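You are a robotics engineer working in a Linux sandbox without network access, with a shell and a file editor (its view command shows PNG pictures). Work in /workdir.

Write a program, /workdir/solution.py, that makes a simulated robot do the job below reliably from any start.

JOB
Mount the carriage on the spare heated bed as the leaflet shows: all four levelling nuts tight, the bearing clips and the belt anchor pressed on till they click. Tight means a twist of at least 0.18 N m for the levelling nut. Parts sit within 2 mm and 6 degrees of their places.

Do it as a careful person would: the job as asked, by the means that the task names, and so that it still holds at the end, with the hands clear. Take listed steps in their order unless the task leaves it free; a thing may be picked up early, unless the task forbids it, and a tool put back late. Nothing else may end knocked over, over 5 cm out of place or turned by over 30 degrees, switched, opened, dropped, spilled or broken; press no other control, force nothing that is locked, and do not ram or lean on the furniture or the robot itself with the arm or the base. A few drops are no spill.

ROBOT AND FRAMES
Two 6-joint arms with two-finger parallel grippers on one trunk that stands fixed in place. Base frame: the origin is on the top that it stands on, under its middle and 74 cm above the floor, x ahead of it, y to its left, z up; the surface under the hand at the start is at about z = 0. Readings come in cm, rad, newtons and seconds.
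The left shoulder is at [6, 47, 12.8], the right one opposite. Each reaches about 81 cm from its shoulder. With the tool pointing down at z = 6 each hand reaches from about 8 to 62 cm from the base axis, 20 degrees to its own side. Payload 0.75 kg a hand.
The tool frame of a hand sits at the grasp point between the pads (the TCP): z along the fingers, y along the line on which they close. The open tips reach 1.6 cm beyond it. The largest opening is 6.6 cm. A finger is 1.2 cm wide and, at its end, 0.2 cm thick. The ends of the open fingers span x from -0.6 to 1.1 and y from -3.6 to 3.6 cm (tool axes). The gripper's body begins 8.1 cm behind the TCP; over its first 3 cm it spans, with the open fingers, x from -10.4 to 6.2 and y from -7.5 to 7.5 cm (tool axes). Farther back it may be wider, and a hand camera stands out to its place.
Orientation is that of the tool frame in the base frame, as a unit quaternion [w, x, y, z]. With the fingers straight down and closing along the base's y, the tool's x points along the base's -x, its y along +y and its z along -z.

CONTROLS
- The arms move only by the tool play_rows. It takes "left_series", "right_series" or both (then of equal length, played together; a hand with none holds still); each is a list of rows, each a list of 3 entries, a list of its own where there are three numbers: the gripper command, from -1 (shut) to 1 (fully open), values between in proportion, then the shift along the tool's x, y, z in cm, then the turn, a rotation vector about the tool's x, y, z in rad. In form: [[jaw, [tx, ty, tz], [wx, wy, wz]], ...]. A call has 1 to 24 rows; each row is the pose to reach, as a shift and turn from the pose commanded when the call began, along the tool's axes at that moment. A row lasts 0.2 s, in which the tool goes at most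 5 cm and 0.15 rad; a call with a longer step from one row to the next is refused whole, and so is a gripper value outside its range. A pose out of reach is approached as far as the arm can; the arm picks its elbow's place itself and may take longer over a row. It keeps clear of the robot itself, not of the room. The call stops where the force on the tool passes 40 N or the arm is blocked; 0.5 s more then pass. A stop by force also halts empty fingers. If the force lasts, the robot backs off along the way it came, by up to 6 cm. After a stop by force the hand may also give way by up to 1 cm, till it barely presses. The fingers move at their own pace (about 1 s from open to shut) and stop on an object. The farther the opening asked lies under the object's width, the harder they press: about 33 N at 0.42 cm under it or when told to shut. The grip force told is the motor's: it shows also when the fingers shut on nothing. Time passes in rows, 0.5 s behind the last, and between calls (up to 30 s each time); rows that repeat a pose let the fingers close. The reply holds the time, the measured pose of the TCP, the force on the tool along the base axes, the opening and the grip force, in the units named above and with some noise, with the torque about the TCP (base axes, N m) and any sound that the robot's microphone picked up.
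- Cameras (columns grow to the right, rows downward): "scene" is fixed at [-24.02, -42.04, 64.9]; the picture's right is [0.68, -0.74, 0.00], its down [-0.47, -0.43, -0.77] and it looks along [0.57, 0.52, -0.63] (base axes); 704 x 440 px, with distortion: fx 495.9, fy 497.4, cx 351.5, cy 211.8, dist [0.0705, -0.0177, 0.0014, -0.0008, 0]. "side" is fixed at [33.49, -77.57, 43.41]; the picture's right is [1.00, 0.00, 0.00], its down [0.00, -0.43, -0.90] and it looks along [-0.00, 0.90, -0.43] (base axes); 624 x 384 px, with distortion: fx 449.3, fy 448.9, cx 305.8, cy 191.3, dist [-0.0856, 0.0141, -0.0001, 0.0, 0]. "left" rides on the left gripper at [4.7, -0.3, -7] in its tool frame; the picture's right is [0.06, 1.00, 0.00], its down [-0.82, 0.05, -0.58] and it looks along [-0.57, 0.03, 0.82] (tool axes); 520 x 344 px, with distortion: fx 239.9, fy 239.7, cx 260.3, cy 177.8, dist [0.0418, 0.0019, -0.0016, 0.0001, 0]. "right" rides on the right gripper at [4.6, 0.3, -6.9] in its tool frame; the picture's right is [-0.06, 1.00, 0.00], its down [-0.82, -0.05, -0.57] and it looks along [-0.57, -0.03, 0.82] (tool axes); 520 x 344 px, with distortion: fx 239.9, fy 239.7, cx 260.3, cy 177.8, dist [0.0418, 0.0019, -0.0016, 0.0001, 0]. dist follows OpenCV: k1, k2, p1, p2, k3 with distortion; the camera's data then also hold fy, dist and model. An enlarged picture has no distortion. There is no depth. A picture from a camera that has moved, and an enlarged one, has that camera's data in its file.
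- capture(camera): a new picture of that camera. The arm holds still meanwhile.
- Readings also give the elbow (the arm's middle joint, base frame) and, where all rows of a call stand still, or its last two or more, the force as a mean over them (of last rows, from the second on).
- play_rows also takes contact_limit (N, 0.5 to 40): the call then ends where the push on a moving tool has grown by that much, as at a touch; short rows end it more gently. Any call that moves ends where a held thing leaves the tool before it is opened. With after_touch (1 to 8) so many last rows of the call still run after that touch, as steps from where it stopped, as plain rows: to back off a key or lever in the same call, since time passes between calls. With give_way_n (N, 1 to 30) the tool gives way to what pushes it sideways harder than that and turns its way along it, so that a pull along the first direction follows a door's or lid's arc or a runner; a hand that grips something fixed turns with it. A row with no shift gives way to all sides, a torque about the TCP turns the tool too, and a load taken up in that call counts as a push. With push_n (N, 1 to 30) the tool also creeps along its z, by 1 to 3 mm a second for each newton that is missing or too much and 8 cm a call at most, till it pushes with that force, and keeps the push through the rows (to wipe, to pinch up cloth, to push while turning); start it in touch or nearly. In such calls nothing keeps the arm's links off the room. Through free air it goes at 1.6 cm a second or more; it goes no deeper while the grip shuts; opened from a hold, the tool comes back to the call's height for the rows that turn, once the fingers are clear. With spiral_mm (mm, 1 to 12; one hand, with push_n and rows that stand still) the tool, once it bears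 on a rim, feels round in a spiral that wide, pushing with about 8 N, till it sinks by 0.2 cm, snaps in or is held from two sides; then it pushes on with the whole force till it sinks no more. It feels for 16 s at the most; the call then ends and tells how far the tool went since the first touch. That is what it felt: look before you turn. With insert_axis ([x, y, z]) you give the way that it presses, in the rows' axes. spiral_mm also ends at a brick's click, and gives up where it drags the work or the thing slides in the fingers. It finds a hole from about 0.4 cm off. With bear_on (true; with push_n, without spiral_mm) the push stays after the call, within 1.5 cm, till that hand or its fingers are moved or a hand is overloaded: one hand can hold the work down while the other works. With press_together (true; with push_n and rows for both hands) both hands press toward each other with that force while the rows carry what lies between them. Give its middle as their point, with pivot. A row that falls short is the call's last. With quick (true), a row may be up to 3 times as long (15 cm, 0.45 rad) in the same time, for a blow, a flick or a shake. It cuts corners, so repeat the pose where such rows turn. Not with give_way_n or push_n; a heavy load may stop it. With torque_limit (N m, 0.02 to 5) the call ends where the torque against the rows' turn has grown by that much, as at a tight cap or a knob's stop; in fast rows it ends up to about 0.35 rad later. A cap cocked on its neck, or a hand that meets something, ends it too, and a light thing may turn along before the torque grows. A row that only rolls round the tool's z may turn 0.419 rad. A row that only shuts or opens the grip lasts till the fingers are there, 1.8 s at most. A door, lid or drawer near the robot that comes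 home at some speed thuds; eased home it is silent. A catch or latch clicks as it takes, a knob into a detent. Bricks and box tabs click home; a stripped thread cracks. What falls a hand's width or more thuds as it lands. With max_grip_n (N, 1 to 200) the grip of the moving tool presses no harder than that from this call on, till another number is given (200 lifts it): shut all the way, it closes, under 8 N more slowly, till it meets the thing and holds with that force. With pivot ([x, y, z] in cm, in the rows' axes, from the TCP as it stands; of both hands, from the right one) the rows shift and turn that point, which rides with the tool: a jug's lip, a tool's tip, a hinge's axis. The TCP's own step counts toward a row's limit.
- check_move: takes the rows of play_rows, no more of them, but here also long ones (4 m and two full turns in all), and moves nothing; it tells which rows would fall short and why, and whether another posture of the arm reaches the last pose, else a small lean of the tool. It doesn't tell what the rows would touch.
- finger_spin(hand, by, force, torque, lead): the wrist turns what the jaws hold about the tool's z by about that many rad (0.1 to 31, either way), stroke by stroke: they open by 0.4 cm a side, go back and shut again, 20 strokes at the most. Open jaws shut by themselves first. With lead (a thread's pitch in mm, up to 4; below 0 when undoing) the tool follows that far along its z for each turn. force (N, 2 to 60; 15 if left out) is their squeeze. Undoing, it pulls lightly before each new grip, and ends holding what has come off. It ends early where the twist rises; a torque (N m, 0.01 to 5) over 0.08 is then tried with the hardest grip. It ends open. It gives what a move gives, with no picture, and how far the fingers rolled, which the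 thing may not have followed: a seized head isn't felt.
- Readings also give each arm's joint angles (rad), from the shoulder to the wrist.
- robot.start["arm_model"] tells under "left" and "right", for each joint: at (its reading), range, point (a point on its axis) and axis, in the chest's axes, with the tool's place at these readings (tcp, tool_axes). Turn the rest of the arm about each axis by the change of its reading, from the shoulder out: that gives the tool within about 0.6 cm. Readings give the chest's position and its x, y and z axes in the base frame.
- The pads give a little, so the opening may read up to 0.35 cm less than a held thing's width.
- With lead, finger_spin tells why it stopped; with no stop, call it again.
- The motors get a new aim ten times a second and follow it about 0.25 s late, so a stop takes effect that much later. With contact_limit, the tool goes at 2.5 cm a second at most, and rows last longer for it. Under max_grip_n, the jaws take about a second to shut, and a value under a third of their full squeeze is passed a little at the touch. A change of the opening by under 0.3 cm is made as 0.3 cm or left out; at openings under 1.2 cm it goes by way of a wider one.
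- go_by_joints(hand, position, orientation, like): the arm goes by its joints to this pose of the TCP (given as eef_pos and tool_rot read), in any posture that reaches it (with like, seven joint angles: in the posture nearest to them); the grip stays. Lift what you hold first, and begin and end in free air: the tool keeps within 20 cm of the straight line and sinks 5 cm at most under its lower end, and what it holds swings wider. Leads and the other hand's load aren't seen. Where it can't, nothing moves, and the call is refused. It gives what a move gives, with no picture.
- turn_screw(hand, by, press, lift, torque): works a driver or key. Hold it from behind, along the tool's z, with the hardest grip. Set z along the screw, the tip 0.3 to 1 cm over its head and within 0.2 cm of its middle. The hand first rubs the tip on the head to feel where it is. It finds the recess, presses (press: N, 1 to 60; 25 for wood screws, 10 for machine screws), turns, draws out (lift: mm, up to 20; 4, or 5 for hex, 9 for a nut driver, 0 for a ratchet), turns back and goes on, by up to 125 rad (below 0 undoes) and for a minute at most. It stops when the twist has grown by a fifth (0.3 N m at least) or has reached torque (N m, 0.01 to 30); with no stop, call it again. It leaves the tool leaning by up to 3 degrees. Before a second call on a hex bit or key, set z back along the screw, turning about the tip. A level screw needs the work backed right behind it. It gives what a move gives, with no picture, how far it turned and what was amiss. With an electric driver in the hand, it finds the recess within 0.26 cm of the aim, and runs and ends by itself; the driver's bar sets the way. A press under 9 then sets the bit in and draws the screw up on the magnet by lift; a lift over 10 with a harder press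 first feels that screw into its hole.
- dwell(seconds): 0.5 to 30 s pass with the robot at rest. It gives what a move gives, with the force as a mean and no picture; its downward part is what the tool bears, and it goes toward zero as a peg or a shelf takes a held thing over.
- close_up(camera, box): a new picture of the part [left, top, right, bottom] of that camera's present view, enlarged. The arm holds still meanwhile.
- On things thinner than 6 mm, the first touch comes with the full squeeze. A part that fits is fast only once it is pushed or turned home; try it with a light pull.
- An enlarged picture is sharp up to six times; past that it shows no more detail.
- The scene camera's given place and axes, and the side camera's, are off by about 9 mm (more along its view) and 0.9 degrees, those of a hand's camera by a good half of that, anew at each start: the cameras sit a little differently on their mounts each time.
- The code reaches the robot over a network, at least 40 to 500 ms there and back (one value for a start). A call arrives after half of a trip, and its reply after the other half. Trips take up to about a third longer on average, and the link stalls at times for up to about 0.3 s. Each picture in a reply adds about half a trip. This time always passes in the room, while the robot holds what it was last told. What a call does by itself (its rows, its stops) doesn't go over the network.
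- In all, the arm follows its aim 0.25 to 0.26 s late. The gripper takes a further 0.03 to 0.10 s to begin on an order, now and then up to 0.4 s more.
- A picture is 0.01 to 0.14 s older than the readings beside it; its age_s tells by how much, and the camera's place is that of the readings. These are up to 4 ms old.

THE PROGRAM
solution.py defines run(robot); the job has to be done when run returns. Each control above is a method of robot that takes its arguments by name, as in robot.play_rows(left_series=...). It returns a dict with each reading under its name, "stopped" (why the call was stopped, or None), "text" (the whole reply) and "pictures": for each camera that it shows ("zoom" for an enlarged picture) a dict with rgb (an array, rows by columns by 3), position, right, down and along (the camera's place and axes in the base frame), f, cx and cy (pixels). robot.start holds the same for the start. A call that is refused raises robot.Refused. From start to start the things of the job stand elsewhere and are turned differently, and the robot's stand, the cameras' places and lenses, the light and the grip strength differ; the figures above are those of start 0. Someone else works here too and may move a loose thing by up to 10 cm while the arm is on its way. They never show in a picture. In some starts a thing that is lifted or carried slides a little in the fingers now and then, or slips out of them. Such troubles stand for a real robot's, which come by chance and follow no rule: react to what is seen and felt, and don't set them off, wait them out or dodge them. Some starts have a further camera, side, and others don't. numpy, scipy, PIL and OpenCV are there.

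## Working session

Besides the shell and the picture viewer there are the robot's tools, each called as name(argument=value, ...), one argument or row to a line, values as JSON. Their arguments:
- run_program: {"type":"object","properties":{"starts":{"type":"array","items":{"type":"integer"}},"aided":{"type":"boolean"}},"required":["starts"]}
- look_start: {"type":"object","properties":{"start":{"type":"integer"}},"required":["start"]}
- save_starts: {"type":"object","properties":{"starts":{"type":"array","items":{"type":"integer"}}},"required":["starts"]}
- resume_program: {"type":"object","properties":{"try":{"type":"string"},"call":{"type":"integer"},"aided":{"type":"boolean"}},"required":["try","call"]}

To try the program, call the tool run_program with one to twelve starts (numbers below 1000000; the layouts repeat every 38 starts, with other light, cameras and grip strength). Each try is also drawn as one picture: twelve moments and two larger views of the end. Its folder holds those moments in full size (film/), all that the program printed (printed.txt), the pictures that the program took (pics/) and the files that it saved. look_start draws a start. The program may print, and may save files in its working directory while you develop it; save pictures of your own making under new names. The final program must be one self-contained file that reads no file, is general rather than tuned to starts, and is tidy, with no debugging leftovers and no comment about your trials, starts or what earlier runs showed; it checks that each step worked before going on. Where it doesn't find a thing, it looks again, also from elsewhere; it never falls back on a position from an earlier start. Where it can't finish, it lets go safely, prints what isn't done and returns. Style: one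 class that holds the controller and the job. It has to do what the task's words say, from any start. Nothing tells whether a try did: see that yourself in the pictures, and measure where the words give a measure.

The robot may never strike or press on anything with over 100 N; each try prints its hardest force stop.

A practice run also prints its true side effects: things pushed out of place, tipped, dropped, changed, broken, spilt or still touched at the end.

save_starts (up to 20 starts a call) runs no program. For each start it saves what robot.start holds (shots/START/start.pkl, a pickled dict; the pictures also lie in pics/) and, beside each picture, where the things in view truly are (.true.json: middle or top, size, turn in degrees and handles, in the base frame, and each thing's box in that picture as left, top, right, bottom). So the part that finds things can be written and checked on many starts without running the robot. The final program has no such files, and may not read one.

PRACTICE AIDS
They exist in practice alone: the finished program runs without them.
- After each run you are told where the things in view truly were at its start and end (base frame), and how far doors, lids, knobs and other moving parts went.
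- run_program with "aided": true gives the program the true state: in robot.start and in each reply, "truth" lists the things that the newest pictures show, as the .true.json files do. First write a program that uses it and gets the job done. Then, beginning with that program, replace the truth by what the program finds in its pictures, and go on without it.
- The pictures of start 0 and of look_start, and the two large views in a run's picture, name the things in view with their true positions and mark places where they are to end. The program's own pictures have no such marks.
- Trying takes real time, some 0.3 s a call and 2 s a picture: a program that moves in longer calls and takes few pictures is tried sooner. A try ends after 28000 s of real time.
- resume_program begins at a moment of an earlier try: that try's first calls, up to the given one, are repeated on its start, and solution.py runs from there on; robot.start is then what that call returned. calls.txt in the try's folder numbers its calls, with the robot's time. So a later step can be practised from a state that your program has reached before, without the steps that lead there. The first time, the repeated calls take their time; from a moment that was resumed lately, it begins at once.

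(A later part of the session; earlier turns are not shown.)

run_program(
  starts=[256,257,258,259,260,261,262,263,264,265,266,267],
)

```text
start 256: the program ran to its end; ended at 2266 s after 1471 calls; force stops 0; side effects: none; picture: runs/056_start256/film.png
truly, at the start (base frame, cm): bed carriage middle [26.8, 42.1, 1.9], turned -117.0 degrees; silicone spacer middle [37.1, -27.3, 0.9], turned -59.0 degrees; linear bearing middle [44.1, 16.6, 0.7], turned 81.0 degrees; silicone spacer middle [14.9, -0.7, 0.9], turned 40.0 degrees; linear bearing middle [48.1, 3.5, 0.7], turned -91.0 degrees; silicone spacer middle [11.9, 17.3, 0.9], turned -33.0 degrees; linear bearing middle [26.0, -27.0, 0.7], turned 58.0 degrees; silicone spacer middle [6.4, 5.6, 0.9], turned -139.0 degrees; linear bearing middle [44.8, -1.5, 0.7], turned -151.0 degrees; levelling nut middle [44.4, -24.7, 0.5], turned -167.0 degrees; levelling nut middle [6.6, -11.4, 0.5], turned 72.0 degrees; levelling nut middle [45.3, -8.4, 0.5], turned 95.0 degrees; levelling nut middle [36.9, -5.8, 0.5], turned -40.0 degrees; bearing clip middle [43.5, 6.8, 1.0], turned 113.0 degrees; bearing clip middle [11.5, 5.8, 1.0], turned 52.0 degrees; bearing clip middle [55.1, -14.9, 1.0], turned -46.0 degrees
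truly, at the end (base frame, cm): bed carriage middle [29.7, 13.1, 3.5], turned 90.0 degrees; silicone spacer middle [37.3, 3.1, 2.0], turned -8.0 degrees; linear bearing middle [33.1, 8.0, 4.0], turned -90.0 degrees; silicone spacer middle [22.2, 3.0, 2.0], turned 38.0 degrees; linear bearing middle [33.1, 18.3, 4.0], turned 90.0 degrees; linear bearing middle [26.3, 18.4, 4.0], turned 90.0 degrees; linear bearing middle [26.2, 7.9, 4.0], turned 90.0 degrees; levelling nut middle [37.2, 3.1, 3.8], turned -151.0 degrees; levelling nut middle [22.2, 23.1, 3.8], turned 39.0 degrees; levelling nut middle [22.2, 3.1, 3.8], turned 57.0 degrees; levelling nut middle [37.2, 23.1, 3.8], turned -136.0 degrees; bearing clip middle [26.3, 18.3, 4.3], turned 90.0 degrees; bearing clip middle [33.1, 7.9, 4.3], turned -90.0 degrees; bearing clip middle [33.1, 18.3, 4.3], turned -90.0 degrees; bearing clip middle [26.3, 7.9, 4.3], turned 90.0 degrees; belt anchor middle [29.7, 13.1, 4.4], turned 90.0 degrees
press None stops None

start 257: the program ran to its end; ended at 2939 s after 1565 calls; force stops 0; side effects: none; picture: runs/056_start257/film.png
truly, at the start (base frame, cm): bed carriage middle [30.4, 49.6, 1.9], turned 128.0 degrees; silicone spacer middle [25.3, -9.7, 0.9], turned -164.0 degrees; linear bearing middle [12.9, -5.6, 0.7], turned -131.0 degrees; silicone spacer middle [19.0, 12.5, 0.9], turned 117.0 degrees; linear bearing middle [55.5, -13.3, 0.7], turned -62.0 degrees; silicone spacer middle [51.8, -1.5, 0.9], turned -125.0 degrees; linear bearing middle [8.4, 0.8, 0.7], turned -75.0 degrees; silicone spacer middle [46.8, 11.1, 0.9], turned 85.0 degrees; linear bearing middle [46.8, -19.5, 0.7], turned -149.0 degrees; levelling nut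 middle [19.6, -9.5, 0.5], turned -90.0 degrees; levelling nut middle [19.9, 6.8, 0.5], turned 172.0 degrees; levelling nut middle [51.4, 15.7, 0.5], turned 161.0 degrees; levelling nut middle [50.5, 4.8, 0.5], turned -114.0 degrees; bearing clip middle [62.4, -10.6, 1.0], turned 48.0 degrees; bearing clip middle [45.9, -7.5, 1.0], turned 66.0 degrees; bearing clip middle [26.2, -0.1, 1.0], turned 102.0 degrees
truly, at the end (base frame, cm): bed carriage middle [34.7, 18.1, 3.5], turned 90.0 degrees; silicone spacer middle [27.2, 8.0, 2.0], turned -155.0 degrees; linear bearing middle [38.0, 12.9, 4.0], turned 90.0 degrees; silicone spacer middle [42.3, 8.0, 2.0], turned -53.0 degrees; linear bearing middle [31.3, 12.9, 4.0], turned 90.0 degrees; silicone spacer middle [42.2, 28.0, 2.0], turned 7.0 degrees; linear bearing middle [38.1, 23.3, 4.0], turned -90.0 degrees; silicone spacer middle [27.3, 28.0, 2.0], turned 65.0 degrees; linear bearing middle [31.3, 23.3, 4.0], turned -91.0 degrees; levelling nut middle [27.2, 8.0, 3.8], turned -138.0 degrees; levelling nut middle [42.2, 8.0, 3.8], turned -45.0 degrees; levelling nut middle [27.2, 28.0, 3.8], turned 140.0 degrees; levelling nut middle [42.2, 28.0, 3.8], turned 142.0 degrees; bearing clip middle [38.1, 23.3, 4.3], turned -90.0 degrees; bearing clip middle [31.3, 12.9, 4.3], turned -90.0 degrees; bearing clip middle [38.1, 12.9, 4.3], turned -90.0 degrees
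press None stops None

start 258: the program ran to its end; ended at 2873 s after 1454 calls; force stops 0; side effects: none; picture: runs/056_start258/film.png
truly, at the start (base frame, cm): bed carriage middle [34.6, 50.3, 1.8], turned -34.0 degrees; silicone spacer middle [12.6, -0.6, 0.9], turned -17.0 degrees; linear bearing middle [57.2, -5.1, 0.7], turned 19.0 degrees; silicone spacer middle [36.3, -7.7, 0.9], turned -144.0 degrees; linear bearing middle [39.1, -0.2, 0.7], turned 32.0 degrees; silicone spacer middle [21.8, -0.7, 0.9], turned 83.0 degrees; linear bearing middle [4.1, -8.8, 0.7], turned 144.0 degrees; silicone spacer middle [45.1, -19.4, 0.9], turned -47.0 degrees; linear bearing middle [14.2, -16.2, 0.7], turned -158.0 degrees; levelling nut middle [9.4, 13.7, 0.5], turned 159.0 degrees; levelling nut middle [44.5, -2.1, 0.5], turned 47.0 degrees; levelling nut middle [43.6, 29.7, 0.5], turned 97.0 degrees; levelling nut middle [37.1, -16.8, 0.5], turned -123.0 degrees; bearing clip middle [16.5, 20.3, 1.0], turned 34.0 degrees; bearing clip middle [46.9, 8.9, 1.0], turned 108.0 degrees; bearing clip middle [54.3, -13.8, 1.0], turned -84.0 degrees
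truly, at the end (base frame, cm): bed carriage middle [29.7, 18.1, 3.5], turned -90.0 degrees; silicone spacer middle [22.2, 28.1, 2.0], turned -21.0 degrees; linear bearing middle [33.0, 23.4, 4.0], turned 90.0 degrees; silicone spacer middle [37.2, 28.1, 2.0], turned 168.0 degrees; linear bearing middle [33.0, 13.0, 4.0], turned 90.0 degrees; silicone spacer middle [37.2, 8.0, 2.0], turned -98.0 degrees; linear bearing middle [26.3, 13.0, 4.0], turned 90.0 degrees; silicone spacer middle [22.2, 8.0, 2.0], turned 8.0 degrees; linear bearing middle [26.2, 23.4, 4.0], turned -90.0 degrees; levelling nut middle [22.2, 28.1, 3.8], turned 173.0 degrees; levelling nut middle [37.2, 28.1, 3.8], turned -59.0 degrees; levelling nut middle [37.2, 8.1, 3.8], turned -166.0 degrees; levelling nut middle [22.2, 8.1, 3.8], turned -124.0 degrees; bearing clip middle [33.1, 12.9, 4.3], turned -90.0 degrees; bearing clip middle [33.1, 23.3, 4.3], turned 90.0 degrees; bearing clip middle [26.3, 12.9, 4.3], turned 90.0 degrees
press None stops None

start 259: the program ran to its end; ended at 2519 s after 1656 calls; force stops 0; side effects: none; picture: runs/056_start259/film.png
truly, at the start (base frame, cm): bed carriage middle [31.6, 41.3, 1.8], turned -141.0 degrees; silicone spacer middle [27.9, -31.8, 0.9], turned 103.0 degrees; linear bearing middle [48.6, 5.2, 0.7], turned -73.0 degrees; silicone spacer middle [4.2, -16.2, 0.9], turned -32.0 degrees; linear bearing middle [43.4, -7.6, 0.7], turned -47.0 degrees; silicone spacer middle [57.6, -23.1, 0.9], turned -150.0 degrees; linear bearing middle [45.9, -22.6, 0.7], turned -38.0 degrees; silicone spacer middle [18.7, -22.6, 0.9], turned 8.0 degrees; linear bearing middle [35.0, -32.9, 0.7], turned -92.0 degrees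; levelling nut middle [53.1, 19.3, 0.5], turned -89.0 degrees; levelling nut middle [45.0, -15.4, 0.5], turned -125.0 degrees; levelling nut middle [28.5, -26.3, 0.5], turned -33.0 degrees; levelling nut middle [17.6, -9.8, 0.5], turned -82.0 degrees; bearing clip middle [33.2, -6.3, 1.0], turned -112.0 degrees; bearing clip middle [53.8, -10.5, 1.0], turned 133.0 degrees; bearing clip middle [29.9, -16.9, 1.0], turned 136.0 degrees
truly, at the end (base frame, cm): bed carriage middle [34.7, 8.1, 3.5], turned 90.0 degrees; silicone spacer middle [27.2, -1.9, 2.0], turned 127.0 degrees; linear bearing middle [31.3, 13.3, 4.0], turned 89.0 degrees; silicone spacer middle [27.2, 18.1, 2.0], turned 7.0 degrees; linear bearing middle [31.3, 2.9, 4.0], turned -90.0 degrees; silicone spacer middle [42.3, 18.0, 2.0], turned -141.0 degrees; linear bearing middle [38.1, 2.8, 4.0], turned -91.0 degrees; silicone spacer middle [42.2, -2.0, 2.0], turned 9.0 degrees; linear bearing middle [38.1, 13.3, 4.0], turned -90.0 degrees; levelling nut middle [42.2, 18.1, 3.8], turned 165.0 degrees; levelling nut middle [27.2, -1.9, 3.8], turned -140.0 degrees; levelling nut middle [27.2, 18.1, 3.8], turned -62.0 degrees; levelling nut middle [42.2, -1.9, 3.8], turned -125.0 degrees; bearing clip middle [31.3, 2.9, 4.3], turned -90.0 degrees; bearing clip middle [38.1, 13.3, 4.3], turned 89.0 degrees; bearing clip middle [38.1, 2.9, 4.3], turned 90.0 degrees
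press None stops None

start 260: the program ran to its end; ended at 3518 s after 1806 calls; force stops 0; side effects: none; picture: runs/056_start260/film.png
truly, at the start (base frame, cm): bed carriage middle [31.0, 40.6, 1.8], turned -84.0 degrees; silicone spacer middle [41.9, -29.3, 0.9], turned -96.0 degrees; linear bearing middle [51.4, 16.0, 0.7], turned -76.0 degrees; silicone spacer middle [51.3, -2.1, 0.9], turned -71.0 degrees; linear bearing middle [14.5, -9.8, 0.7], turned -138.0 degrees; silicone spacer middle [29.4, -14.4, 0.9], turned -95.0 degrees; linear bearing middle [24.0, -7.2, 0.7], turned -2.0 degrees; silicone spacer middle [43.7, -23.2, 0.9], turned 60.0 degrees; linear bearing middle [41.0, -7.8, 0.7], turned -19.0 degrees; levelling nut middle [48.1, -7.0, 0.5], turned 56.0 degrees; levelling nut middle [11.5, -18.4, 0.5], turned -5.0 degrees; levelling nut middle [60.4, -23.2, 0.5], turned 76.0 degrees; levelling nut middle [19.7, -21.1, 0.5], turned -173.0 degrees; bearing clip middle [49.8, 7.3, 1.0], turned 121.0 degrees; bearing clip middle [21.0, -2.1, 1.0], turned -169.0 degrees; bearing clip middle [9.1, -1.0, 1.0], turned -74.0 degrees
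truly, at the end (base frame, cm): bed carriage middle [34.7, 8.0, 3.5], turned -90.0 degrees; silicone spacer middle [27.2, -2.1, 2.0], turned -54.0 degrees; linear bearing middle [51.4, 16.0, 0.7], turned -76.0 degrees; silicone spacer middle [42.2, 18.0, 2.0], turned -95.0 degrees; linear bearing middle [14.5, -9.8, 0.7], turned -138.0 degrees; silicone spacer middle [27.3, 17.9, 2.0], turned -84.0 degrees; linear bearing middle [24.0, -7.2, 0.7], turned -2.0 degrees; linear bearing middle [41.0, -7.8, 0.7], turned -19.0 degrees; levelling nut middle [27.2, -2.0, 3.8], turned 41.0 degrees; levelling nut middle [27.2, 18.0, 3.8], turned 10.0 degrees; levelling nut middle [29.4, 0.4, 4.7], turned 119.0 degrees; levelling nut middle [42.2, -2.0, 3.8], turned 158.0 degrees; bearing clip middle [49.8, 7.3, 1.0], turned 121.0 degrees; bearing clip middle [21.0, -2.1, 1.0], turned -169.0 degrees; bearing clip middle [9.1, -1.0, 1.0], turned -74.0 degrees; bearing clip middle [16.2, 6.6, 1.0], turned 19.0 degrees
Not done: no nut could be picked up. Still to be mounted: nut, bearing, bearing, bearing, bearing, clip, clip, clip, clip, anchor.
press None stops None

start 261: the program ran to its end; ended at 2545 s after 1669 calls; force stops 0; side effects: none; picture: runs/056_start261/film.png
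truly, at the start (base frame, cm): bed carriage middle [31.4, 39.3, 1.8], turned 88.0 degrees; silicone spacer middle [31.5, -28.8, 0.9], turned 15.0 degrees; linear bearing middle [25.6, -24.9, 0.7], turned 38.0 degrees; silicone spacer middle [44.3, -13.6, 0.9], turned 177.0 degrees; linear bearing middle [20.1, -21.0, 0.7], turned -43.0 degrees; silicone spacer middle [21.7, 5.2, 0.9], turned -92.0 degrees; linear bearing middle [15.5, -1.0, 0.7], turned -134.0 degrees; silicone spacer middle [43.8, -8.6, 0.9], turned -12.0 degrees; linear bearing middle [11.8, -29.0, 0.7], turned 137.0 degrees; levelling nut middle [52.4, -14.4, 0.5], turned 66.0 degrees; levelling nut middle [50.9, -5.3, 0.5], turned 9.0 degrees; levelling nut middle [51.4, 2.1, 0.5], turned -32.0 degrees; levelling nut middle [47.9, 21.9, 0.5], turned -84.0 degrees; bearing clip middle [48.8, 14.5, 1.0], turned 162.0 degrees; bearing clip middle [48.4, 7.9, 1.0], turned 31.0 degrees; bearing clip middle [20.4, -26.6, 1.0], turned 107.0 degrees
truly, at the end (base frame, cm): bed carriage middle [34.7, 8.1, 3.5], turned -90.0 degrees; silicone spacer middle [27.2, -2.1, 2.0], turned 37.0 degrees; linear bearing middle [31.2, 13.3, 4.0], turned 90.0 degrees; silicone spacer middle [42.3, 18.0, 2.0], turned 175.0 degrees; linear bearing middle [38.1, 13.3, 4.0], turned -90.0 degrees; silicone spacer middle [27.3, 18.0, 2.0], turned -81.0 degrees; linear bearing middle [38.0, 2.8, 4.0], turned 90.0 degrees; silicone spacer middle [42.2, -2.0, 2.0], turned 9.0 degrees; linear bearing middle [31.3, 2.9, 4.0], turned 90.0 degrees; levelling nut middle [42.2, -2.0, 3.8], turned 54.0 degrees; levelling nut middle [27.2, -2.0, 3.8], turned -10.0 degrees; levelling nut middle [42.3, 18.0, 3.8], turned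 -150.0 degrees; levelling nut middle [27.3, 18.0, 3.8], turned -143.0 degrees; bearing clip middle [38.1, 2.9, 4.3], turned 90.0 degrees; bearing clip middle [31.3, 2.9, 4.3], turned -90.0 degrees; bearing clip middle [31.3, 13.3, 4.3], turned -90.0 degrees
press None stops None

start 262: the program ran to its end; ended at 3435 s after 2002 calls; force stops 0; side effects: none; picture: runs/056_start262/film.png
truly, at the start (base frame, cm): bed carriage middle [27.7, 36.7, 1.6], turned 157.0 degrees; silicone spacer middle [16.4, -2.2, 0.9], turned -54.0 degrees; linear bearing middle [52.4, 11.4, 0.7], turned -38.0 degrees; silicone spacer middle [41.7, -7.6, 0.9], turned 22.0 degrees; linear bearing middle [50.7, -10.0, 0.7], turned 63.0 degrees; silicone spacer middle [14.3, -15.6, 0.9], turned 31.0 degrees; linear bearing middle [44.9, -21.1, 0.7], turned 6.0 degrees; silicone spacer middle [49.0, -28.8, 0.9], turned 106.0 degrees; linear bearing middle [23.5, -7.9, 0.7], turned -44.0 degrees; levelling nut middle [12.9, -23.7, 0.5], turned 169.0 degrees; levelling nut middle [50.0, 4.8, 0.5], turned -48.0 degrees; levelling nut middle [52.1, -18.5, 0.5], turned -157.0 degrees; levelling nut middle [50.0, -4.4, 0.5], turned 175.0 degrees; bearing clip middle [16.7, 10.4, 1.0], turned -17.0 degrees; bearing clip middle [48.2, 17.0, 1.0], turned -161.0 degrees; bearing clip middle [28.4, -20.4, 1.0], turned -135.0 degrees
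truly, at the end (base frame, cm): bed carriage middle [34.7, 8.1, 3.5], turned 90.0 degrees; silicone spacer middle [27.2, 18.0, 2.0], turned -21.0 degrees; linear bearing middle [31.2, 13.4, 4.0], turned -90.0 degrees; silicone spacer middle [42.2, 18.1, 2.0], turned 82.0 degrees; linear bearing middle [31.2, 2.9, 4.0], turned 90.0 degrees; silicone spacer middle [42.2, -1.9, 2.0], turned 44.0 degrees; linear bearing middle [38.0, 13.4, 4.0], turned 90.0 degrees; silicone spacer middle [27.2, -1.9, 2.0], turned 128.0 degrees; linear bearing middle [38.0, 3.0, 4.0], turned -90.0 degrees; levelling nut middle [42.2, -1.9, 3.8], turned 108.0 degrees; levelling nut middle [42.2, 18.1, 3.8], turned -154.0 degrees; levelling nut middle [27.2, 18.1, 3.8], turned -108.0 degrees; levelling nut middle [27.2, -1.9, 3.8], turned 129.0 degrees; bearing clip middle [38.1, 13.3, 4.3], turned -90.0 degrees; bearing clip middle [38.1, 2.9, 4.3], turned 90.0 degrees; bearing clip middle [31.3, 3.0, 4.3], turned -90.0 degrees
press None stops None

start 263: the program ran to its end; ended at 2666 s after 1681 calls; force stops 1, the hardest at 40 N; side effects: none; picture: runs/056_start263/film.png
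truly, at the start (base frame, cm): bed carriage middle [32.6, 31.8, 1.8], turned 163.0 degrees; silicone spacer middle [44.0, -8.7, 0.9], turned -87.0 degrees; linear bearing middle [54.2, -34.1, 0.7], turned -106.0 degrees; silicone spacer middle [30.7, -10.9, 0.9], turned -121.0 degrees; linear bearing middle [16.5, 11.8, 0.7], turned -120.0 degrees; silicone spacer middle [28.3, -26.8, 0.9], turned -66.0 degrees; linear bearing middle [21.5, -32.4, 0.7], turned -130.0 degrees; silicone spacer middle [40.5, -21.3, 0.9], turned -82.0 degrees; linear bearing middle [61.3, -13.8, 0.7], turned 108.0 degrees; levelling nut middle [56.9, -22.8, 0.5], turned 162.0 degrees; levelling nut middle [49.6, 8.3, 0.5], turned -63.0 degrees; levelling nut middle [48.7, -31.1, 0.5], turned -40.0 degrees; levelling nut middle [55.4, -16.1, 0.5], turned 47.0 degrees; bearing clip middle [48.2, -15.4, 1.0], turned -2.0 degrees; bearing clip middle [21.3, -3.6, 1.0], turned 70.0 degrees; bearing clip middle [26.3, -10.0, 1.0], turned 166.0 degrees
truly, at the end (base frame, cm): bed carriage middle [34.8, 7.9, 3.5], turned 90.0 degrees; silicone spacer middle [27.2, -2.0, 2.0], turned -67.0 degrees; linear bearing middle [31.4, 13.2, 4.0], turned -90.0 degrees; silicone spacer middle [27.2, 18.0, 2.0], turned -128.0 degrees; linear bearing middle [38.2, 2.8, 4.0], turned 90.0 degrees; silicone spacer middle [42.2, -2.0, 2.0], turned -23.0 degrees; linear bearing middle [38.2, 13.2, 4.0], turned -90.0 degrees; linear bearing middle [31.4, 2.7, 4.0], turned 90.0 degrees; levelling nut middle [42.2, -2.0, 3.8], turned -177.0 degrees; levelling nut middle [27.2, 18.0, 3.8], turned -101.0 degrees; levelling nut middle [27.2, -2.0, 3.8], turned -23.0 degrees; levelling nut middle [42.2, 18.0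, 3.8], turned 27.0 degrees; bearing clip middle [31.4, 2.7, 4.3], turned -90.0 degrees; bearing clip middle [38.2, 2.7, 4.3], turned -90.0 degrees; bearing clip middle [31.4, 13.1, 4.3], turned -90.0 degrees; bearing clip middle [38.2, 13.1, 4.3], turned -90.0 degrees
press None stops 1, the hardest at 40 N

start 264: the program ran to its end; ended at 2437 s after 1615 calls; force stops 1, the hardest at 40 N; side effects: none; picture: runs/056_start264/film.png
truly, at the start (base frame, cm): bed carriage middle [49.4, 42.8, 1.7], turned -17.0 degrees; silicone spacer middle [32.0, -30.5, 0.9], turned 134.0 degrees; linear bearing middle [17.0, 5.2, 0.7], turned 176.0 degrees; silicone spacer middle [30.3, -24.0, 0.9], turned -72.0 degrees; linear bearing middle [18.8, -16.1, 0.7], turned -176.0 degrees; silicone spacer middle [18.9, -31.2, 0.9], turned -27.0 degrees; linear bearing middle [54.1, -27.3, 0.7], turned -83.0 degrees; silicone spacer middle [20.6, 0.6, 0.9], turned 117.0 degrees; linear bearing middle [27.8, -33.2, 0.7], turned 35.0 degrees; levelling nut middle [50.8, 18.1, 0.5], turned 42.0 degrees; levelling nut middle [29.4, -10.5, 0.5], turned 24.0 degrees; levelling nut middle [43.8, -15.1, 0.5], turned -179.0 degrees; levelling nut middle [51.5, 4.3, 0.5], turned -136.0 degrees; bearing clip middle [48.1, -3.2, 1.0], turned 24.0 degrees; bearing clip middle [41.9, -24.8, 1.0], turned 18.0 degrees; bearing clip middle [14.9, -1.7, 1.0], turned 63.0 degrees
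truly, at the end (base frame, cm): bed carriage middle [34.7, 8.1, 3.5], turned -90.0 degrees; silicone spacer middle [42.3, -1.9, 2.0], turned -159.0 degrees; linear bearing middle [38.1, 3.0, 4.0], turned -90.0 degrees; silicone spacer middle [42.2, 18.0, 2.0], turned -96.0 degrees; linear bearing middle [31.3, 2.9, 4.0], turned -90.0 degrees; silicone spacer middle [27.3, -1.9, 2.0], turned -6.0 degrees; linear bearing middle [38.1, 13.4, 4.0], turned -90.0 degrees; silicone spacer middle [27.2, 18.1, 2.0], turned 157.0 degrees; linear bearing middle [31.3, 13.4, 4.0], turned 90.0 degrees; levelling nut middle [27.2, 18.1, 3.8], turned 10.0 degrees; levelling nut middle [27.2, -1.9, 3.8], turned -28.0 degrees; levelling nut middle [42.2, -1.9, 3.8], turned -179.0 degrees; levelling nut middle [42.2, 18.1, 3.8], turned 105.0 degrees; bearing clip middle [38.1, 13.3, 4.3], turned -90.0 degrees; bearing clip middle [31.3, 13.3, 4.3], turned 90.0 degrees; bearing clip middle [38.1, 2.9, 4.3], turned -90.0 degrees
press None stops 1, the hardest at 40 N

start 265: the program ran to its end; ended at 3240 s after 1694 calls; force stops 0; side effects: none; picture: runs/056_start265/film.png
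truly, at the start (base frame, cm): bed carriage middle [37.4, 40.5, 1.8], turned 93.0 degrees; silicone spacer middle [19.7, 6.8, 0.9], turned -172.0 degrees; linear bearing middle [46.1, -17.1, 0.7], turned 108.0 degrees; silicone spacer middle [41.1, -15.7, 0.9], turned 49.0 degrees; linear bearing middle [30.6, -7.5, 0.7], turned 73.0 degrees; silicone spacer middle [9.2, -6.4, 0.9], turned 22.0 degrees; linear bearing middle [19.6, 14.6, 0.7], turned -55.0 degrees; silicone spacer middle [16.5, -15.1, 0.9], turned -149.0 degrees; linear bearing middle [47.8, 1.1, 0.7], turned -111.0 degrees; levelling nut middle [54.2, -11.2, 0.5], turned -68.0 degrees; levelling nut middle [19.9, -3.0, 0.5], turned -120.0 degrees; levelling nut middle [48.7, 7.3, 0.5], turned 43.0 degrees; levelling nut middle [51.5, -24.5, 0.5], turned 71.0 degrees; bearing clip middle [54.0, -18.3, 1.0], turned 124.0 degrees; bearing clip middle [43.0, -22.5, 1.0], turned 131.0 degrees; bearing clip middle [60.8, -25.4, 1.0], turned 177.0 degrees
truly, at the end (base frame, cm): bed carriage middle [34.7, 8.1, 3.5], turned 90.0 degrees; silicone spacer middle [42.2, -1.9, 2.0], turned -158.0 degrees; linear bearing middle [31.2, 2.9, 4.0], turned 90.0 degrees; silicone spacer middle [42.2, 18.0, 2.0], turned 36.0 degrees; linear bearing middle [31.2, 13.4, 4.0], turned 90.0 degrees; silicone spacer middle [27.3, 18.0, 2.0], turned 6.0 degrees; linear bearing middle [38.1, 3.0, 4.0], turned 90.0 degrees; silicone spacer middle [27.3, -1.9, 2.0], turned -160.0 degrees; linear bearing middle [38.0, 13.4, 4.0], turned -90.0 degrees; levelling nut middle [42.2, 18.1, 3.8], turned 35.0 degrees; levelling nut middle [42.2, -1.9, 3.8], turned -170.0 degrees; levelling nut middle [27.2, 18.1, 3.8], turned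 -32.0 degrees; levelling nut middle [27.2, -1.9, 3.8], turned 49.0 degrees; bearing clip middle [31.3, 2.9, 4.3], turned 90.0 degrees; bearing clip middle [38.1, 2.9, 4.3], turned 90.0 degrees; bearing clip middle [38.1, 13.3, 4.3], turned 90.0 degrees
press None stops None

start 266: the program ran to its end; ended at 2327 s after 1384 calls; force stops 1, the hardest at 40 N; side effects: none; picture: runs/056_start266/film.png
truly, at the start (base frame, cm): bed carriage middle [35.9, 36.7, 1.9], turned 180.0 degrees; silicone spacer middle [19.2, -1.2, 0.9], turned 89.0 degrees; linear bearing middle [22.8, -21.1, 0.7], turned 86.0 degrees; silicone spacer middle [45.9, -17.6, 0.9], turned 175.0 degrees; linear bearing middle [41.6, -12.3, 0.7], turned 26.0 degrees; silicone spacer middle [8.8, -14.0, 0.9], turned -115.0 degrees; linear bearing middle [48.3, 18.5, 0.7], turned -29.0 degrees; silicone spacer middle [23.2, -14.0, 0.9], turned -141.0 degrees; linear bearing middle [55.9, -11.7, 0.7], turned 67.0 degrees; levelling nut middle [48.4, 0.2, 0.5], turned -101.0 degrees; levelling nut middle [21.1, -31.1, 0.5], turned 8.0 degrees; levelling nut middle [54.4, -17.6, 0.5], turned 127.0 degrees; levelling nut middle [46.4, -23.8, 0.5], turned -53.0 degrees; bearing clip middle [17.3, 3.2, 1.0], turned -65.0 degrees; bearing clip middle [22.3, -7.3, 1.0], turned -76.0 degrees; bearing clip middle [19.1, -16.5, 1.0], turned -76.0 degrees
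truly, at the end (base frame, cm): bed carriage middle [34.4, 7.0, 4.1], turned 87.0 degrees; silicone spacer middle [27.4, 17.2, 2.5], turned 95.0 degrees; linear bearing middle [14.2, -2.3, 0.7], turned 90.0 degrees; silicone spacer middle [41.2, -3.5, 2.6], turned -159.0 degrees; linear bearing middle [37.5, 1.6, 4.7], turned 87.0 degrees; silicone spacer middle [26.2, -2.7, 3.1], turned -130.0 degrees; linear bearing middle [31.3, 12.4, 4.6], turned -93.0 degrees; silicone spacer middle [42.4, 16.4, 2.1], turned 169.0 degrees; linear bearing middle [55.9, -11.7, 0.7], turned 67.0 degrees; levelling nut middle [27.4, 17.3, 4.3], turned -103.0 degrees; levelling nut middle [26.3, -2.7, 4.9], turned -22.0 degrees; levelling nut middle [42.4, 16.5, 3.8], turned 110.0 degrees; levelling nut middle [41.3, -3.5, 4.4], turned -55.0 degrees; bearing clip middle [17.3, 3.2, 1.0], turned -65.0 degrees; bearing clip middle [22.3, -7.3, 1.0], turned -76.0 degrees; bearing clip middle [19.1, -16.5, 1.0], turned -76.0 degrees
Not done: a bearing could not be fitted. Still to be mounted: bearing, bearing, clip, clip, clip, clip, anchor.
press None stops 1, the hardest at 40 N

start 267: the program ran to its end; ended at 2256 s after 1452 calls; force stops 0; side effects: none; picture: runs/056_start267/film.png
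truly, at the start (base frame, cm): bed carriage middle [41.1, 37.9, 1.3], turned 92.0 degrees; silicone spacer middle [42.6, -1.7, 0.9], turned 0.0 degrees; linear bearing middle [37.9, -8.1, 0.7], turned -169.0 degrees; silicone spacer middle [39.9, -15.3, 0.9], turned -25.0 degrees; linear bearing middle [16.4, 11.4, 0.7], turned 78.0 degrees; silicone spacer middle [28.8, -2.1, 0.9], turned 156.0 degrees; linear bearing middle [6.7, -15.5, 0.7], turned -92.0 degrees; silicone spacer middle [33.6, -28.5, 0.9], turned -42.0 degrees; linear bearing middle [39.2, -20.3, 0.7], turned 164.0 degrees; levelling nut middle [8.2, -10.9, 0.5], turned 112.0 degrees; levelling nut middle [10.2, 11.6, 0.5], turned -96.0 degrees; levelling nut middle [22.1, -5.2, 0.5], turned 152.0 degrees; levelling nut middle [42.6, -7.3, 0.5], turned -177.0 degrees; bearing clip middle [52.6, -19.3, 1.0], turned -154.0 degrees; bearing clip middle [46.4, -0.7, 1.0], turned -75.0 degrees; bearing clip middle [27.2, -27.4, 1.0], turned 28.0 degrees
truly, at the end (base frame, cm): bed carriage middle [29.7, 13.1, 3.5], turned -90.0 degrees; silicone spacer middle [22.3, 23.0, 2.0], turned -20.0 degrees; linear bearing middle [26.2, 7.9, 4.0], turned -90.0 degrees; silicone spacer middle [37.2, 23.0, 2.0], turned -53.0 degrees; linear bearing middle [33.0, 8.0, 4.0], turned -90.0 degrees; silicone spacer middle [37.3, 3.1, 2.0], turned -171.0 degrees; linear bearing middle [26.2, 18.4, 4.0], turned -90.0 degrees; silicone spacer middle [22.2, 3.0, 2.0], turned -8.0 degrees; linear bearing middle [33.0, 18.4, 4.0], turned -90.0 degrees; levelling nut middle [22.2, 3.1, 3.8], turned 41.0 degrees; levelling nut middle [37.2, 23.1, 3.8], turned -170.0 degrees; levelling nut middle [22.2, 23.1, 3.8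], turned 118.0 degrees; levelling nut middle [37.2, 3.1, 3.8], turned 166.0 degrees; bearing clip middle [26.3, 7.9, 4.3], turned -90.0 degrees; bearing clip middle [33.1, 18.3, 4.3], turned -90.0 degrees; bearing clip middle [26.3, 18.3, 4.3], turned 90.0 degrees
press None stops None
```

```bash
cd /workdir; grep -nE "== fitted|AMISS|SLIP|SEARCH|FALLEN|SET ASIDE|RIDING|NOTE" runs/056_start260/dev.txt | grep -v "row 2" | cut -c1-200 | head -50; echo; grep -nE "== fitted|AMISS|SLIP|SEARCH|FALLEN|SET ASIDE|RIDING|NOTE" runs/056_start266/dev.txt | grep -v "row 2" | cut -c1-250 | head -50
```

```text
21:[108 211s] == fitted spacer
45:[149 276s] == fitted spacer
64:[182 324s] == fitted spacer
96:[249 427s] == fitted spacer
120:[291 486s] == fitted carriage
212:[494 809s] == fitted nut
289:[643 1073s] == fitted nut
360:[773 1299s] == fitted nut
364:[791 1334s] NOTE play_rows {'stopped': 'stopped in row 8 (right hand): the held thing left the tool; the commanded pose is now the measured one'}
365:[792 1335s] SLIP the nut has slipped out of the right hand
366:[832 1419s] SEARCH nut
367:[889 1542s] SEARCH nut
368:[941 1658s] SEARCH nut
369:[997 1779s] SEARCH nut
370:[1048 1887s] SEARCH nut
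371:[1104 2006s] SEARCH nut
372:[1156 2121s] SEARCH nut
373:[1212 2241s] SEARCH nut
374:[1263 2349s] SEARCH nut
375:[1319 2467s] SEARCH nut
376:[1371 2582s] SEARCH nut
377:[1427 2703s] SEARCH nut
378:[1478 2812s] SEARCH nut
379:[1536 2932s] SEARCH nut
380:[1588 3047s] SEARCH nut
381:[1644 3168s] SEARCH nut
382:[1695 3276s] SEARCH nut
383:[1751 3394s] SEARCH nut

22:[113 221s] == fitted spacer
43:[150 277s] == fitted spacer
48:[166 306s] NOTE play_rows {'stopped': 'stopped in row 1 (right hand): the force on the tool passed its limit at 40 N (the readings are from after the stop); the commanded pose is now the measured one'}
66:[188 336s] == fitted spacer
90:[231 404s] == fitted spacer
103:[262 455s] SLIP the carriage has slipped out of the left hand
123:[303 514s] == fitted carriage
224:[552 911s] == fitted nut
294:[686 1173s] == fitted nut
365:[834 1439s] == fitted nut
445:[1025 1784s] == fitted nut
467:[1062 1841s] == fitted bearing
531:[1141 1963s] == fitted bearing
578:[1202 2052s] AMISS bearing
582:[1212 2067s] SET ASIDE bearing
593:[1244 2114s] SET ASIDE bearing
602:[1276 2161s] SET ASIDE bearing
612:[1307 2207s] SET ASIDE bearing
621:[1337 2252s] SET ASIDE bearing
631:[1368 2297s] SET ASIDE bearing
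```

View /workdir/runs/056_start266/film.png

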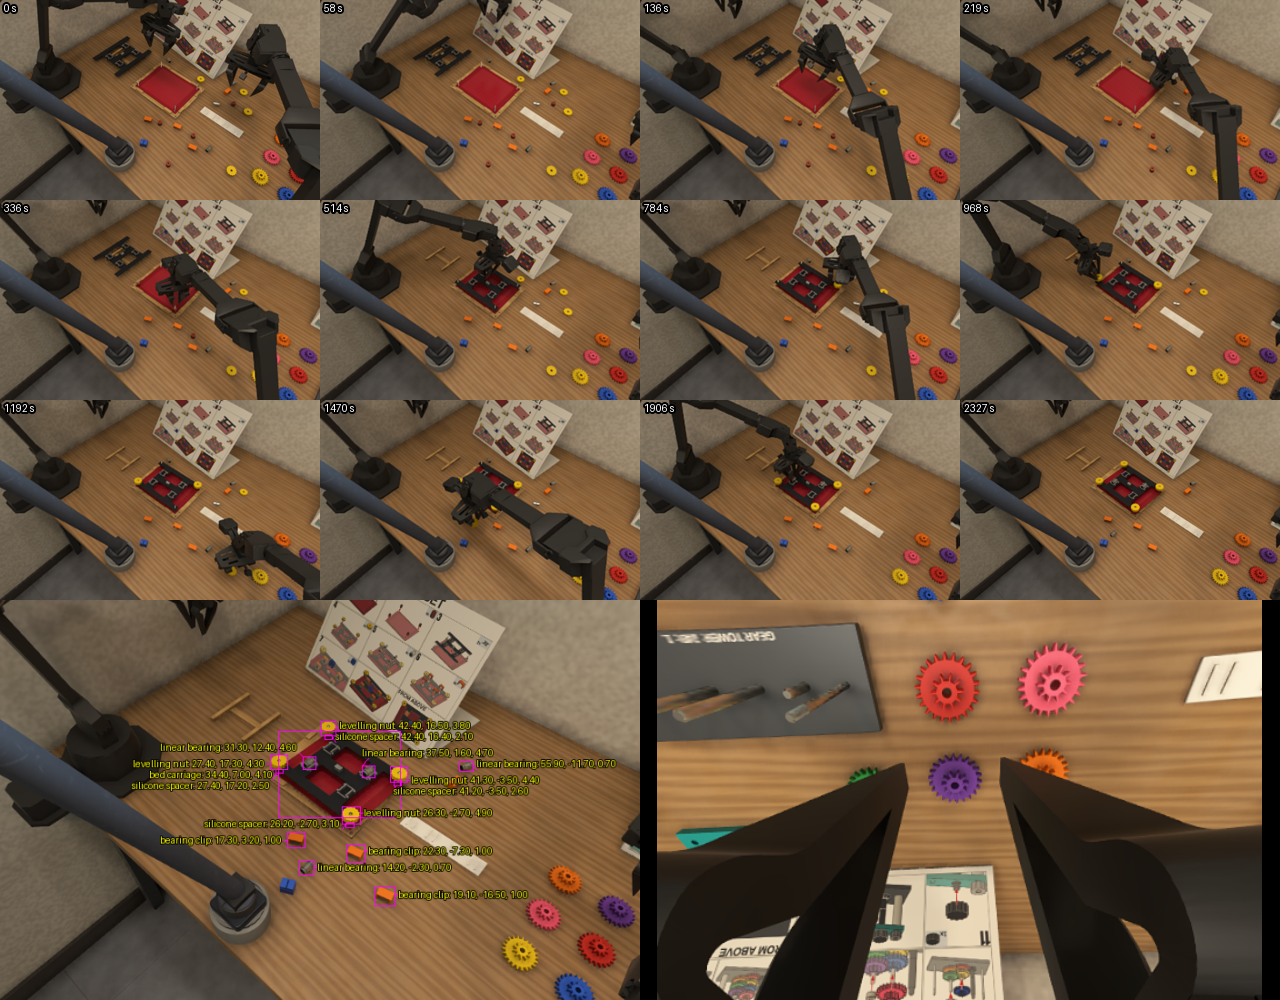

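```bash
cd /workdir; sed -n 366,600p runs/056_start266/dev.txt | grep -vE "trim|feel|held " | cut -c1-200 | head -130
```

```text
[846 1462s] picked nut [ 53.93 -17.55   0.06] [0.2  0.   1.88] 3.25 right (0, 0) [0. 0. 0.] [-0.09 -0.04 -0.02]
[875 1518s] picked nut [14.19 -2.2   0.18] [0.25 0.   1.89] 3.23 left (0, 0) [0. 0. 0.] [ 0.06  0.08 -0.01]
[880 1527s] gauge 0.85/152 [-0.01  0.02 -0.02  0.05  0.23 -0.11] [0.19 0.01 1.81] [-0.11 -0.96]
[883 1532s] gauge 0.89/167 [-0.03  0.   -0.03  0.17  0.22 -0.15] [0.2  0.   1.79] [ 0.01 -0.91]
[884 1532s] gauge 0.43/18 [-0.1   0.   -0.02  0.16  0.21 -0.17] [0.17 0.01 1.81] [ 0.04 -0.55]
[889 1542s] stop 0.84 [0. 0.] [-0.04 -0.06 -0.84]
[897 1551s] sight nut 0.97/230 [ 0.02  0.07  0.46 -0.08  0.48 -0.06]
[897 1551s] misfit nut 0.98/107 [-0.01  0.05  0.53 -0.02  0.18 -0.  ]
[907 1573s] sight nut 0.84/292 [ 0.02  0.09  0.45  0.43 -0.64  0.  ]
[913 1582s]   grip [ 0.38 -0.01  2.09] 3.28
[915 1590s] stroke False [0.19 0.04 2.01] -2.7 3.19 [-0.11, 0.04, 0.0]
[919 1597s] sight nut 0.81/298 [  0.08   0.12   0.4    0.83  -0.22 -89.67]
[920 1600s]   grip [0.27 0.02 1.94] 3.23
[922 1606s] stroke False [ 0.25 -0.01  1.79] -2.7 3.19 [-0.04, 0.19, 0.07]
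[926 1613s] sight nut 0.83/313 [  0.08   0.13   0.31   0.85  -0.22 -89.67]
[928 1617s]   grip [ 0.26 -0.    1.85] 3.25
[930 1624s] stroke False [ 0.1  -0.02  1.71] -2.7 3.19 [-0.19, -0.02, 0.03]
[936 1633s] sight nut 0.81/313 [  0.07   0.1    0.28   0.83  -0.35 -89.67]
[941 1642s]   grip [0.51 0.01 2.11] 3.25
[944 1646s] stroke True [0.56 0.07 2.07] 1.75 3.25 [0.11, -0.03, -0.05]
[948 1650s] sight nut 0.81/290 [  0.08   0.1    0.25   0.87  -0.11 -89.67]
[950 1654s]   grip [0.16 0.05 2.14] 3.19
[970 1683s] tighten [-0.02 -0.02  0.01 -0.01 -0.04 -0.02  0.05 -0.02  0.03 -0.02] 0.04 0.0029999999999998916 3.19 0.6808186222516959
[973 1686s] sight nut 0.78/277 [  0.08   0.08   0.24   0.91  -0.21 -89.67]
[978 1694s]   grip [ 0.32 -0.03  2.09] 3.25
[980 1702s] stroke False [ 0.2  -0.03  1.84] -2.7 3.19 [0.2, 0.2, 0.06]
[984 1708s] sight nut 0.82/294 [  0.09   0.1    0.2    1.04  -0.18 -89.67]
[986 1712s]   grip [ 0.19 -0.    1.95] 3.25
[988 1719s] stroke False [ 0.09 -0.05  1.78] -2.69 3.19 [-0.29, -0.06, 0.01]
[992 1726s] sight nut 0.77/289 [  0.06   0.09   0.13   0.84  -0.33 -89.67]
[995 1732s]   grip [ 0.42 -0.    1.89] 3.25
[997 1738s] stroke False [ 0.26 -0.    1.72] -2.7 3.19 [-0.19, 0.08, 0.03]
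[1003 1747s] sight nut 0.77/275 [  0.09   0.13   0.06   1.17  -0.32 -89.67]
[1005 1751s]   grip [0.28 0.03 2.03] 3.28
[1008 1758s] stroke True [ 0.11 -0.05  1.9 ] -1.35 3.19 [0.21, 0.09, -0.15]
[1012 1764s] sight nut 0.83/295 [  0.08   0.1    0.03   0.98  -0.26 -89.67]
[1015 1769s]   grip [0.29 0.05 1.97] 3.25
[1023 1781s] tighten [0.11 0.17 0.2  0.35] 0.38 0.03299999999999992 3.25 0.37125950162375965
[1025 1784s] == fitted nut
[1042 1813s] picked bearing [ 41.28 -12.05   0.04] [0.51 0.   2.37] 2.29 right (-10, 0) [0. 0. 0.] [-0.12  0.24  0.04]
[1047 1821s] gauge 0.87/225 [ 0.12 -0.01  0.01 -0.12 -0.04 -0.22] [ 0.6  -0.    2.42] [10.34 -0.17]
[1050 1825s] gauge 0.87/243 [ 0.12  0.01 -0.01 -0.04 -0.03 -0.21] [ 0.61 -0.01  2.43] [10.34 -0.15]
[1051 1825s] gauge 0.85/218 [ 0.13  0.   -0.01 -0.03 -0.02 -0.17] [ 0.56 -0.01  2.47] [10.35 -0.04]
[1058 1836s] stop 0.05 [0. 0.] [-0.05  0.03 -0.05]
[1062 1841s] sight bearing 1.00/68 [ 0.17  0.08 -0.06 -0.32 -0.25 -0.15]
[1062 1841s] misfit bearing 0.91/393 [ 0.05  0.03 -0.01 -0.22 -0.   -0.  ]
[1062 1841s] == fitted bearing
[1082 1885s] picked bearing [47.88 18.68 -0.03] [0.58 0.   2.4 ] 2.29 left (-10, 180) [0. 0. 0.] [ 0.04 -0.05  0.08]
[1087 1894s] gauge 0.90/284 [ 0.05  0.03  0.   -0.09  0.04 -0.09] [0.65 0.01 2.55] [-9.95  0.36]
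[1090 1897s] gauge 0.89/250 [ 0.07  0.08 -0.01 -0.03  0.06 -0.14] [0.64 0.01 2.58] [-9.95  0.43]
[1091 1897s] gauge 0.71/132 [ 0.06  0.05 -0.02 -0.02  0.07 -0.12] [0.64 0.02 2.56] [-10.06   0.48]
[1101 1913s] stop 0.30 [0. 0.] [-0.02 -0.02 -0.3 ]
[1104 1916s] gauge 0.87/232 [ 0.07  0.05 -0.03  0.07  0.09 -0.13] [0.64 0.02 2.59] [-10.13   0.53]
[1105 1916s] gauge 0.79/148 [ 0.06  0.01 -0.04  0.08  0.09 -0.13] [0.64 0.02 2.56] [-10.14   0.53]
[1112 1926s] stop 0.30 [ 0.   -0.06] [-0.01  0.16 -0.3 ]
[1115 1929s] gauge 0.91/261 [ 0.06  0.04 -0.02  0.    0.09 -0.19] [0.64 0.02 2.59] [-10.14   0.57]
[1116 1929s] gauge 0.87/163 [ 0.04  0.01 -0.03  0.01  0.1  -0.17] [0.64 0.02 2.55] [-10.34   0.48]
[1126 1945s] stop 0.31 [ 0.   -0.04] [-0.12  0.08 -0.29]
[1129 1948s] gauge 0.89/247 [ 0.07  0.03 -0.04  0.03  0.1  -0.15] [0.65 0.02 2.59] [-10.34   0.53]
[1130 1948s] gauge 0.84/159 [ 0.05 -0.   -0.04  0.05  0.09 -0.14] [0.64 0.02 2.56] [-10.54   0.49]
[1137 1958s] stop 0.09 [0.   0.08] [ 0.02 -0.1  -0.09]
[1141 1963s] sight bearing 1.00/62 [ 0.1   0.02 -0.06 -0.41  0.14 -0.11]
[1141 1963s] misfit bearing 0.90/346 [ 0.    0.03 -0.01 -0.59 -0.    0.03]
[1141 1963s] == fitted bearing
[1157 1991s] picked bearing [ 22.32 -20.66  -0.04] [0.52 0.   2.28] 2.29 right (0, 0) [0. 0. 0.] [-0.06  0.14  0.03]
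[1163 2002s] gauge 0.83/247 [ 0.14  0.01  0.02  0.13 -0.07 -0.12] [ 0.58 -0.    2.29] [ 0.21 -0.05]
[1166 2005s] gauge 0.88/224 [ 0.14 -0.02 -0.1  -0.07  0.01 -0.07] [ 0.58 -0.    2.29] [ 0.21 -0.02]
[1167 2005s] gauge 0.80/165 [ 0.13 -0.   -0.11 -0.07  0.   -0.07] [ 0.56 -0.01  2.3 ] [0.23 0.31]
[1175 2018s] stop 0.24 [0. 0.] [ 0.    0.07 -0.24]
[1178 2020s] gauge 0.87/200 [ 0.11  0.03  0.01 -0.32  0.01 -0.11] [ 0.58 -0.01  2.29] [0.23 0.35]
[1179 2020s] gauge 0.79/164 [ 0.11  0.03  0.03 -0.31  0.02 -0.13] [ 0.55 -0.02  2.3 ] [0.22 0.55]
[1186 2032s] stop 0.25 [ 0.   -0.02] [-0.05  0.08 -0.25]
[1189 2035s] gauge 0.90/225 [ 0.15  0.    0.03 -0.27 -0.01 -0.1 ] [ 0.56 -0.02  2.28] [0.22 0.58]
[1190 2035s] gauge 0.85/153 [ 0.16 -0.    0.04 -0.26  0.01 -0.11] [ 0.56 -0.02  2.3 ] [0.22 0.56]
[1198 2047s] stop 0.15 [ 0.   -0.02] [-0.03  0.01 -0.16]
[1202 2052s] sight bearing 1.00/62 [ 0.16  0.16 -0.05  4.82 -0.35 -0.11]
[1202 2052s] misfit bearing 0.86/312 [-0.    0.12 -0.04  5.07  0.    0.08]
[1202 2052s] AMISS bearing
[1211 2065s] picked bearing [30.95  3.09  3.33] [0.84 0.   2.24] 2.44 right (0, 0) [0. 0. 0.] [-0.07  0.29 -0.06]
[1212 2067s] SET ASIDE bearing
[1239 2106s] picked bearing [14.03 -1.12  0.02] [0.41 0.   2.19] 2.29 right (0, 0) [0. 0. 0.] [-0.07  0.04 -0.06]
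[1244 2114s] gauge 0.21/55 [ 0.05  0.19  0.06  0.07 -0.26 -0.04] [0.46 0.   2.21] [-0.87 -0.63]
[1244 2114s] SET ASIDE bearing
[1271 2153s] picked bearing [13.93 -1.68 -0.01] [0.78 0.   2.3 ] 2.29 right (0, 0) [0. 0. 0.] [-0.2   0.39  0.05]
```

```bash
cd /workdir; for f in runs/0{4,5}*_start*/dev.txt; do grep -H -B1 -A2 "AMISS bearing" $f | cut -c6-190; done | grep -v "^$" | sed 's#/dev.txt##' | head -70; echo; cat runs/0{47,48,49,50,52,56}_start*/dev.txt | grep "misfit bearing" | python -c "
import sys,re,numpy as np
a=np.array([[float(x) for x in re.findall(r'\[([^\]]*)\]',l)[-1].split()] for l in sys.stdin]);print(len(a));print(np.percentile(np.abs(a),[50,90,99,100],axis=0).round(2));print(np.sort(np.abs(a[:,3]))[-14:])"
```

```text
040_start89-[916 1729s] misfit bearing 0.78/214 [-0.57 -0.04  0.08 -3.72  0.52 -0.08]
040_start89:[916 1729s] AMISS bearing
040_start89-[918 1734s]   trim [ 0.07 -0.03 -0.04]
040_start89-[920 1737s]   feel 0.05 0.10 [37.7   3.15] [-3.4, 4.4, 0.4]
040_start89-[976 1832s] misfit bearing 0.74/211 [-0.12 -0.09 -0.   -5.46  0.38 -0.03]
040_start89:[976 1832s] AMISS bearing
040_start89-[978 1837s]   trim [ 0.1  -0.17 -0.04]
040_start89-[979 1839s]   trim [ 0.03 -0.    0.28]
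040_start98-[1021 1542s] misfit bearing 0.71/176 [-0.49 -0.04  0.02 -3.55  0.47 -0.05]
040_start98:[1021 1542s] AMISS bearing
040_start98-[1023 1546s]   trim [ 0.17  0.09 -0.07]
040_start98-[1024 1547s]   trim [ 0.09  0.13 -0.04]
042_start89-[1128 2094s] misfit bearing 0.47/105 [-0.06 -0.18  0.15 -4.54  0.   -0.08]
042_start89:[1128 2094s] AMISS bearing
042_start89-[1130 2098s]   trim [ 0.06  0.08 -0.26]
042_start89-[1132 2101s]   feel 0.15 0.14 [38.12 13.17] [-1.2, 2.0, 1.2]
042_start89-[1198 2202s] misfit bearing 0.40/99 [-0.13 -0.24  0.2  -4.08  0.01 -0.09]
042_start89:[1198 2202s] AMISS bearing
042_start89-[1200 2207s]   trim [0.01 0.02 0.25]
042_start89-[1202 2210s]   feel 0.19 0.13 [38.19 12.99] [-0.8, 0.3, 1.9]
043_start32-[925 1475s] misfit bearing 0.76/226 [ 0.09 -0.05 -0.01 -4.01  0.    0.22]
043_start32:[925 1475s] AMISS bearing
043_start32-[927 1478s]   trim [ 0.24  0.05 -0.73]
043_start32-[928 1480s]   trim [ 0.18  0.02 -0.21]
048_start218-[1091 1807s] misfit bearing 0.72/250 [ 0.06  0.16  0.19  8.49 -0.   -0.2 ]
048_start218:[1091 1807s] AMISS bearing
048_start218-[1093 1811s]   trim [-0.01  0.06 -0.31]
048_start218-[1095 1813s]   feel 0.10 0.00 [26.59  7.58] [-2.6, -9.0, -0.8]
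049_start229-[1100 1799s] misfit bearing 0.91/331 [ 0.01  0.18  0.11  6.77 -0.    0.02]
049_start229:[1100 1799s] AMISS bearing
049_start229-[1102 1803s]   trim [ 0.07 -0.34  0.25]
049_start229-[1103 1804s]   trim [ 0.04 -0.04  0.18]
052_start250-[1066 1856s] misfit bearing 0.92/329 [ 0.09  0.09  0.02  3.53 -0.   -0.27]
052_start250:[1066 1856s] AMISS bearing
052_start250-[1068 1860s]   trim [ 0.05 -0.05 -0.2 ]
052_start250-[1070 1863s]   feel 0.25 0.10 [38.54  3.23] [-3.9, 6.0, -0.6]
052_start253-[1086 1756s] misfit bearing 0.89/324 [ 0.08  0.11  0.08  7.82 -0.   -0.2 ]
052_start253:[1086 1756s] AMISS bearing
052_start253-[1088 1760s]   trim [ 0.03  0.22 -0.3 ]
052_start253-[1089 1762s]   trim [ 0.04  0.19 -0.33]
056_start266-[1202 2052s] misfit bearing 0.86/312 [-0.    0.12 -0.04  5.07  0.    0.08]
056_start266:[1202 2052s] AMISS bearing
056_start266-[1204 2056s]   trim [ 0.1  -0.18 -0.39]
056_start266-[1205 2057s]   trim [ 0.   -0.07  0.11]

271
[[0.03 0.03 0.04 0.42 0.   0.04]
 [0.07 0.06 0.08 0.98 0.   0.13]
 [0.09 0.11 0.11 5.58 0.   0.27]
 [0.2  0.18 0.19 8.49 0.   0.32]]
[1.32 1.48 1.5  1.52 1.59 1.7  1.7  1.82 2.41 3.53 5.07 6.77 7.82 8.49]
```

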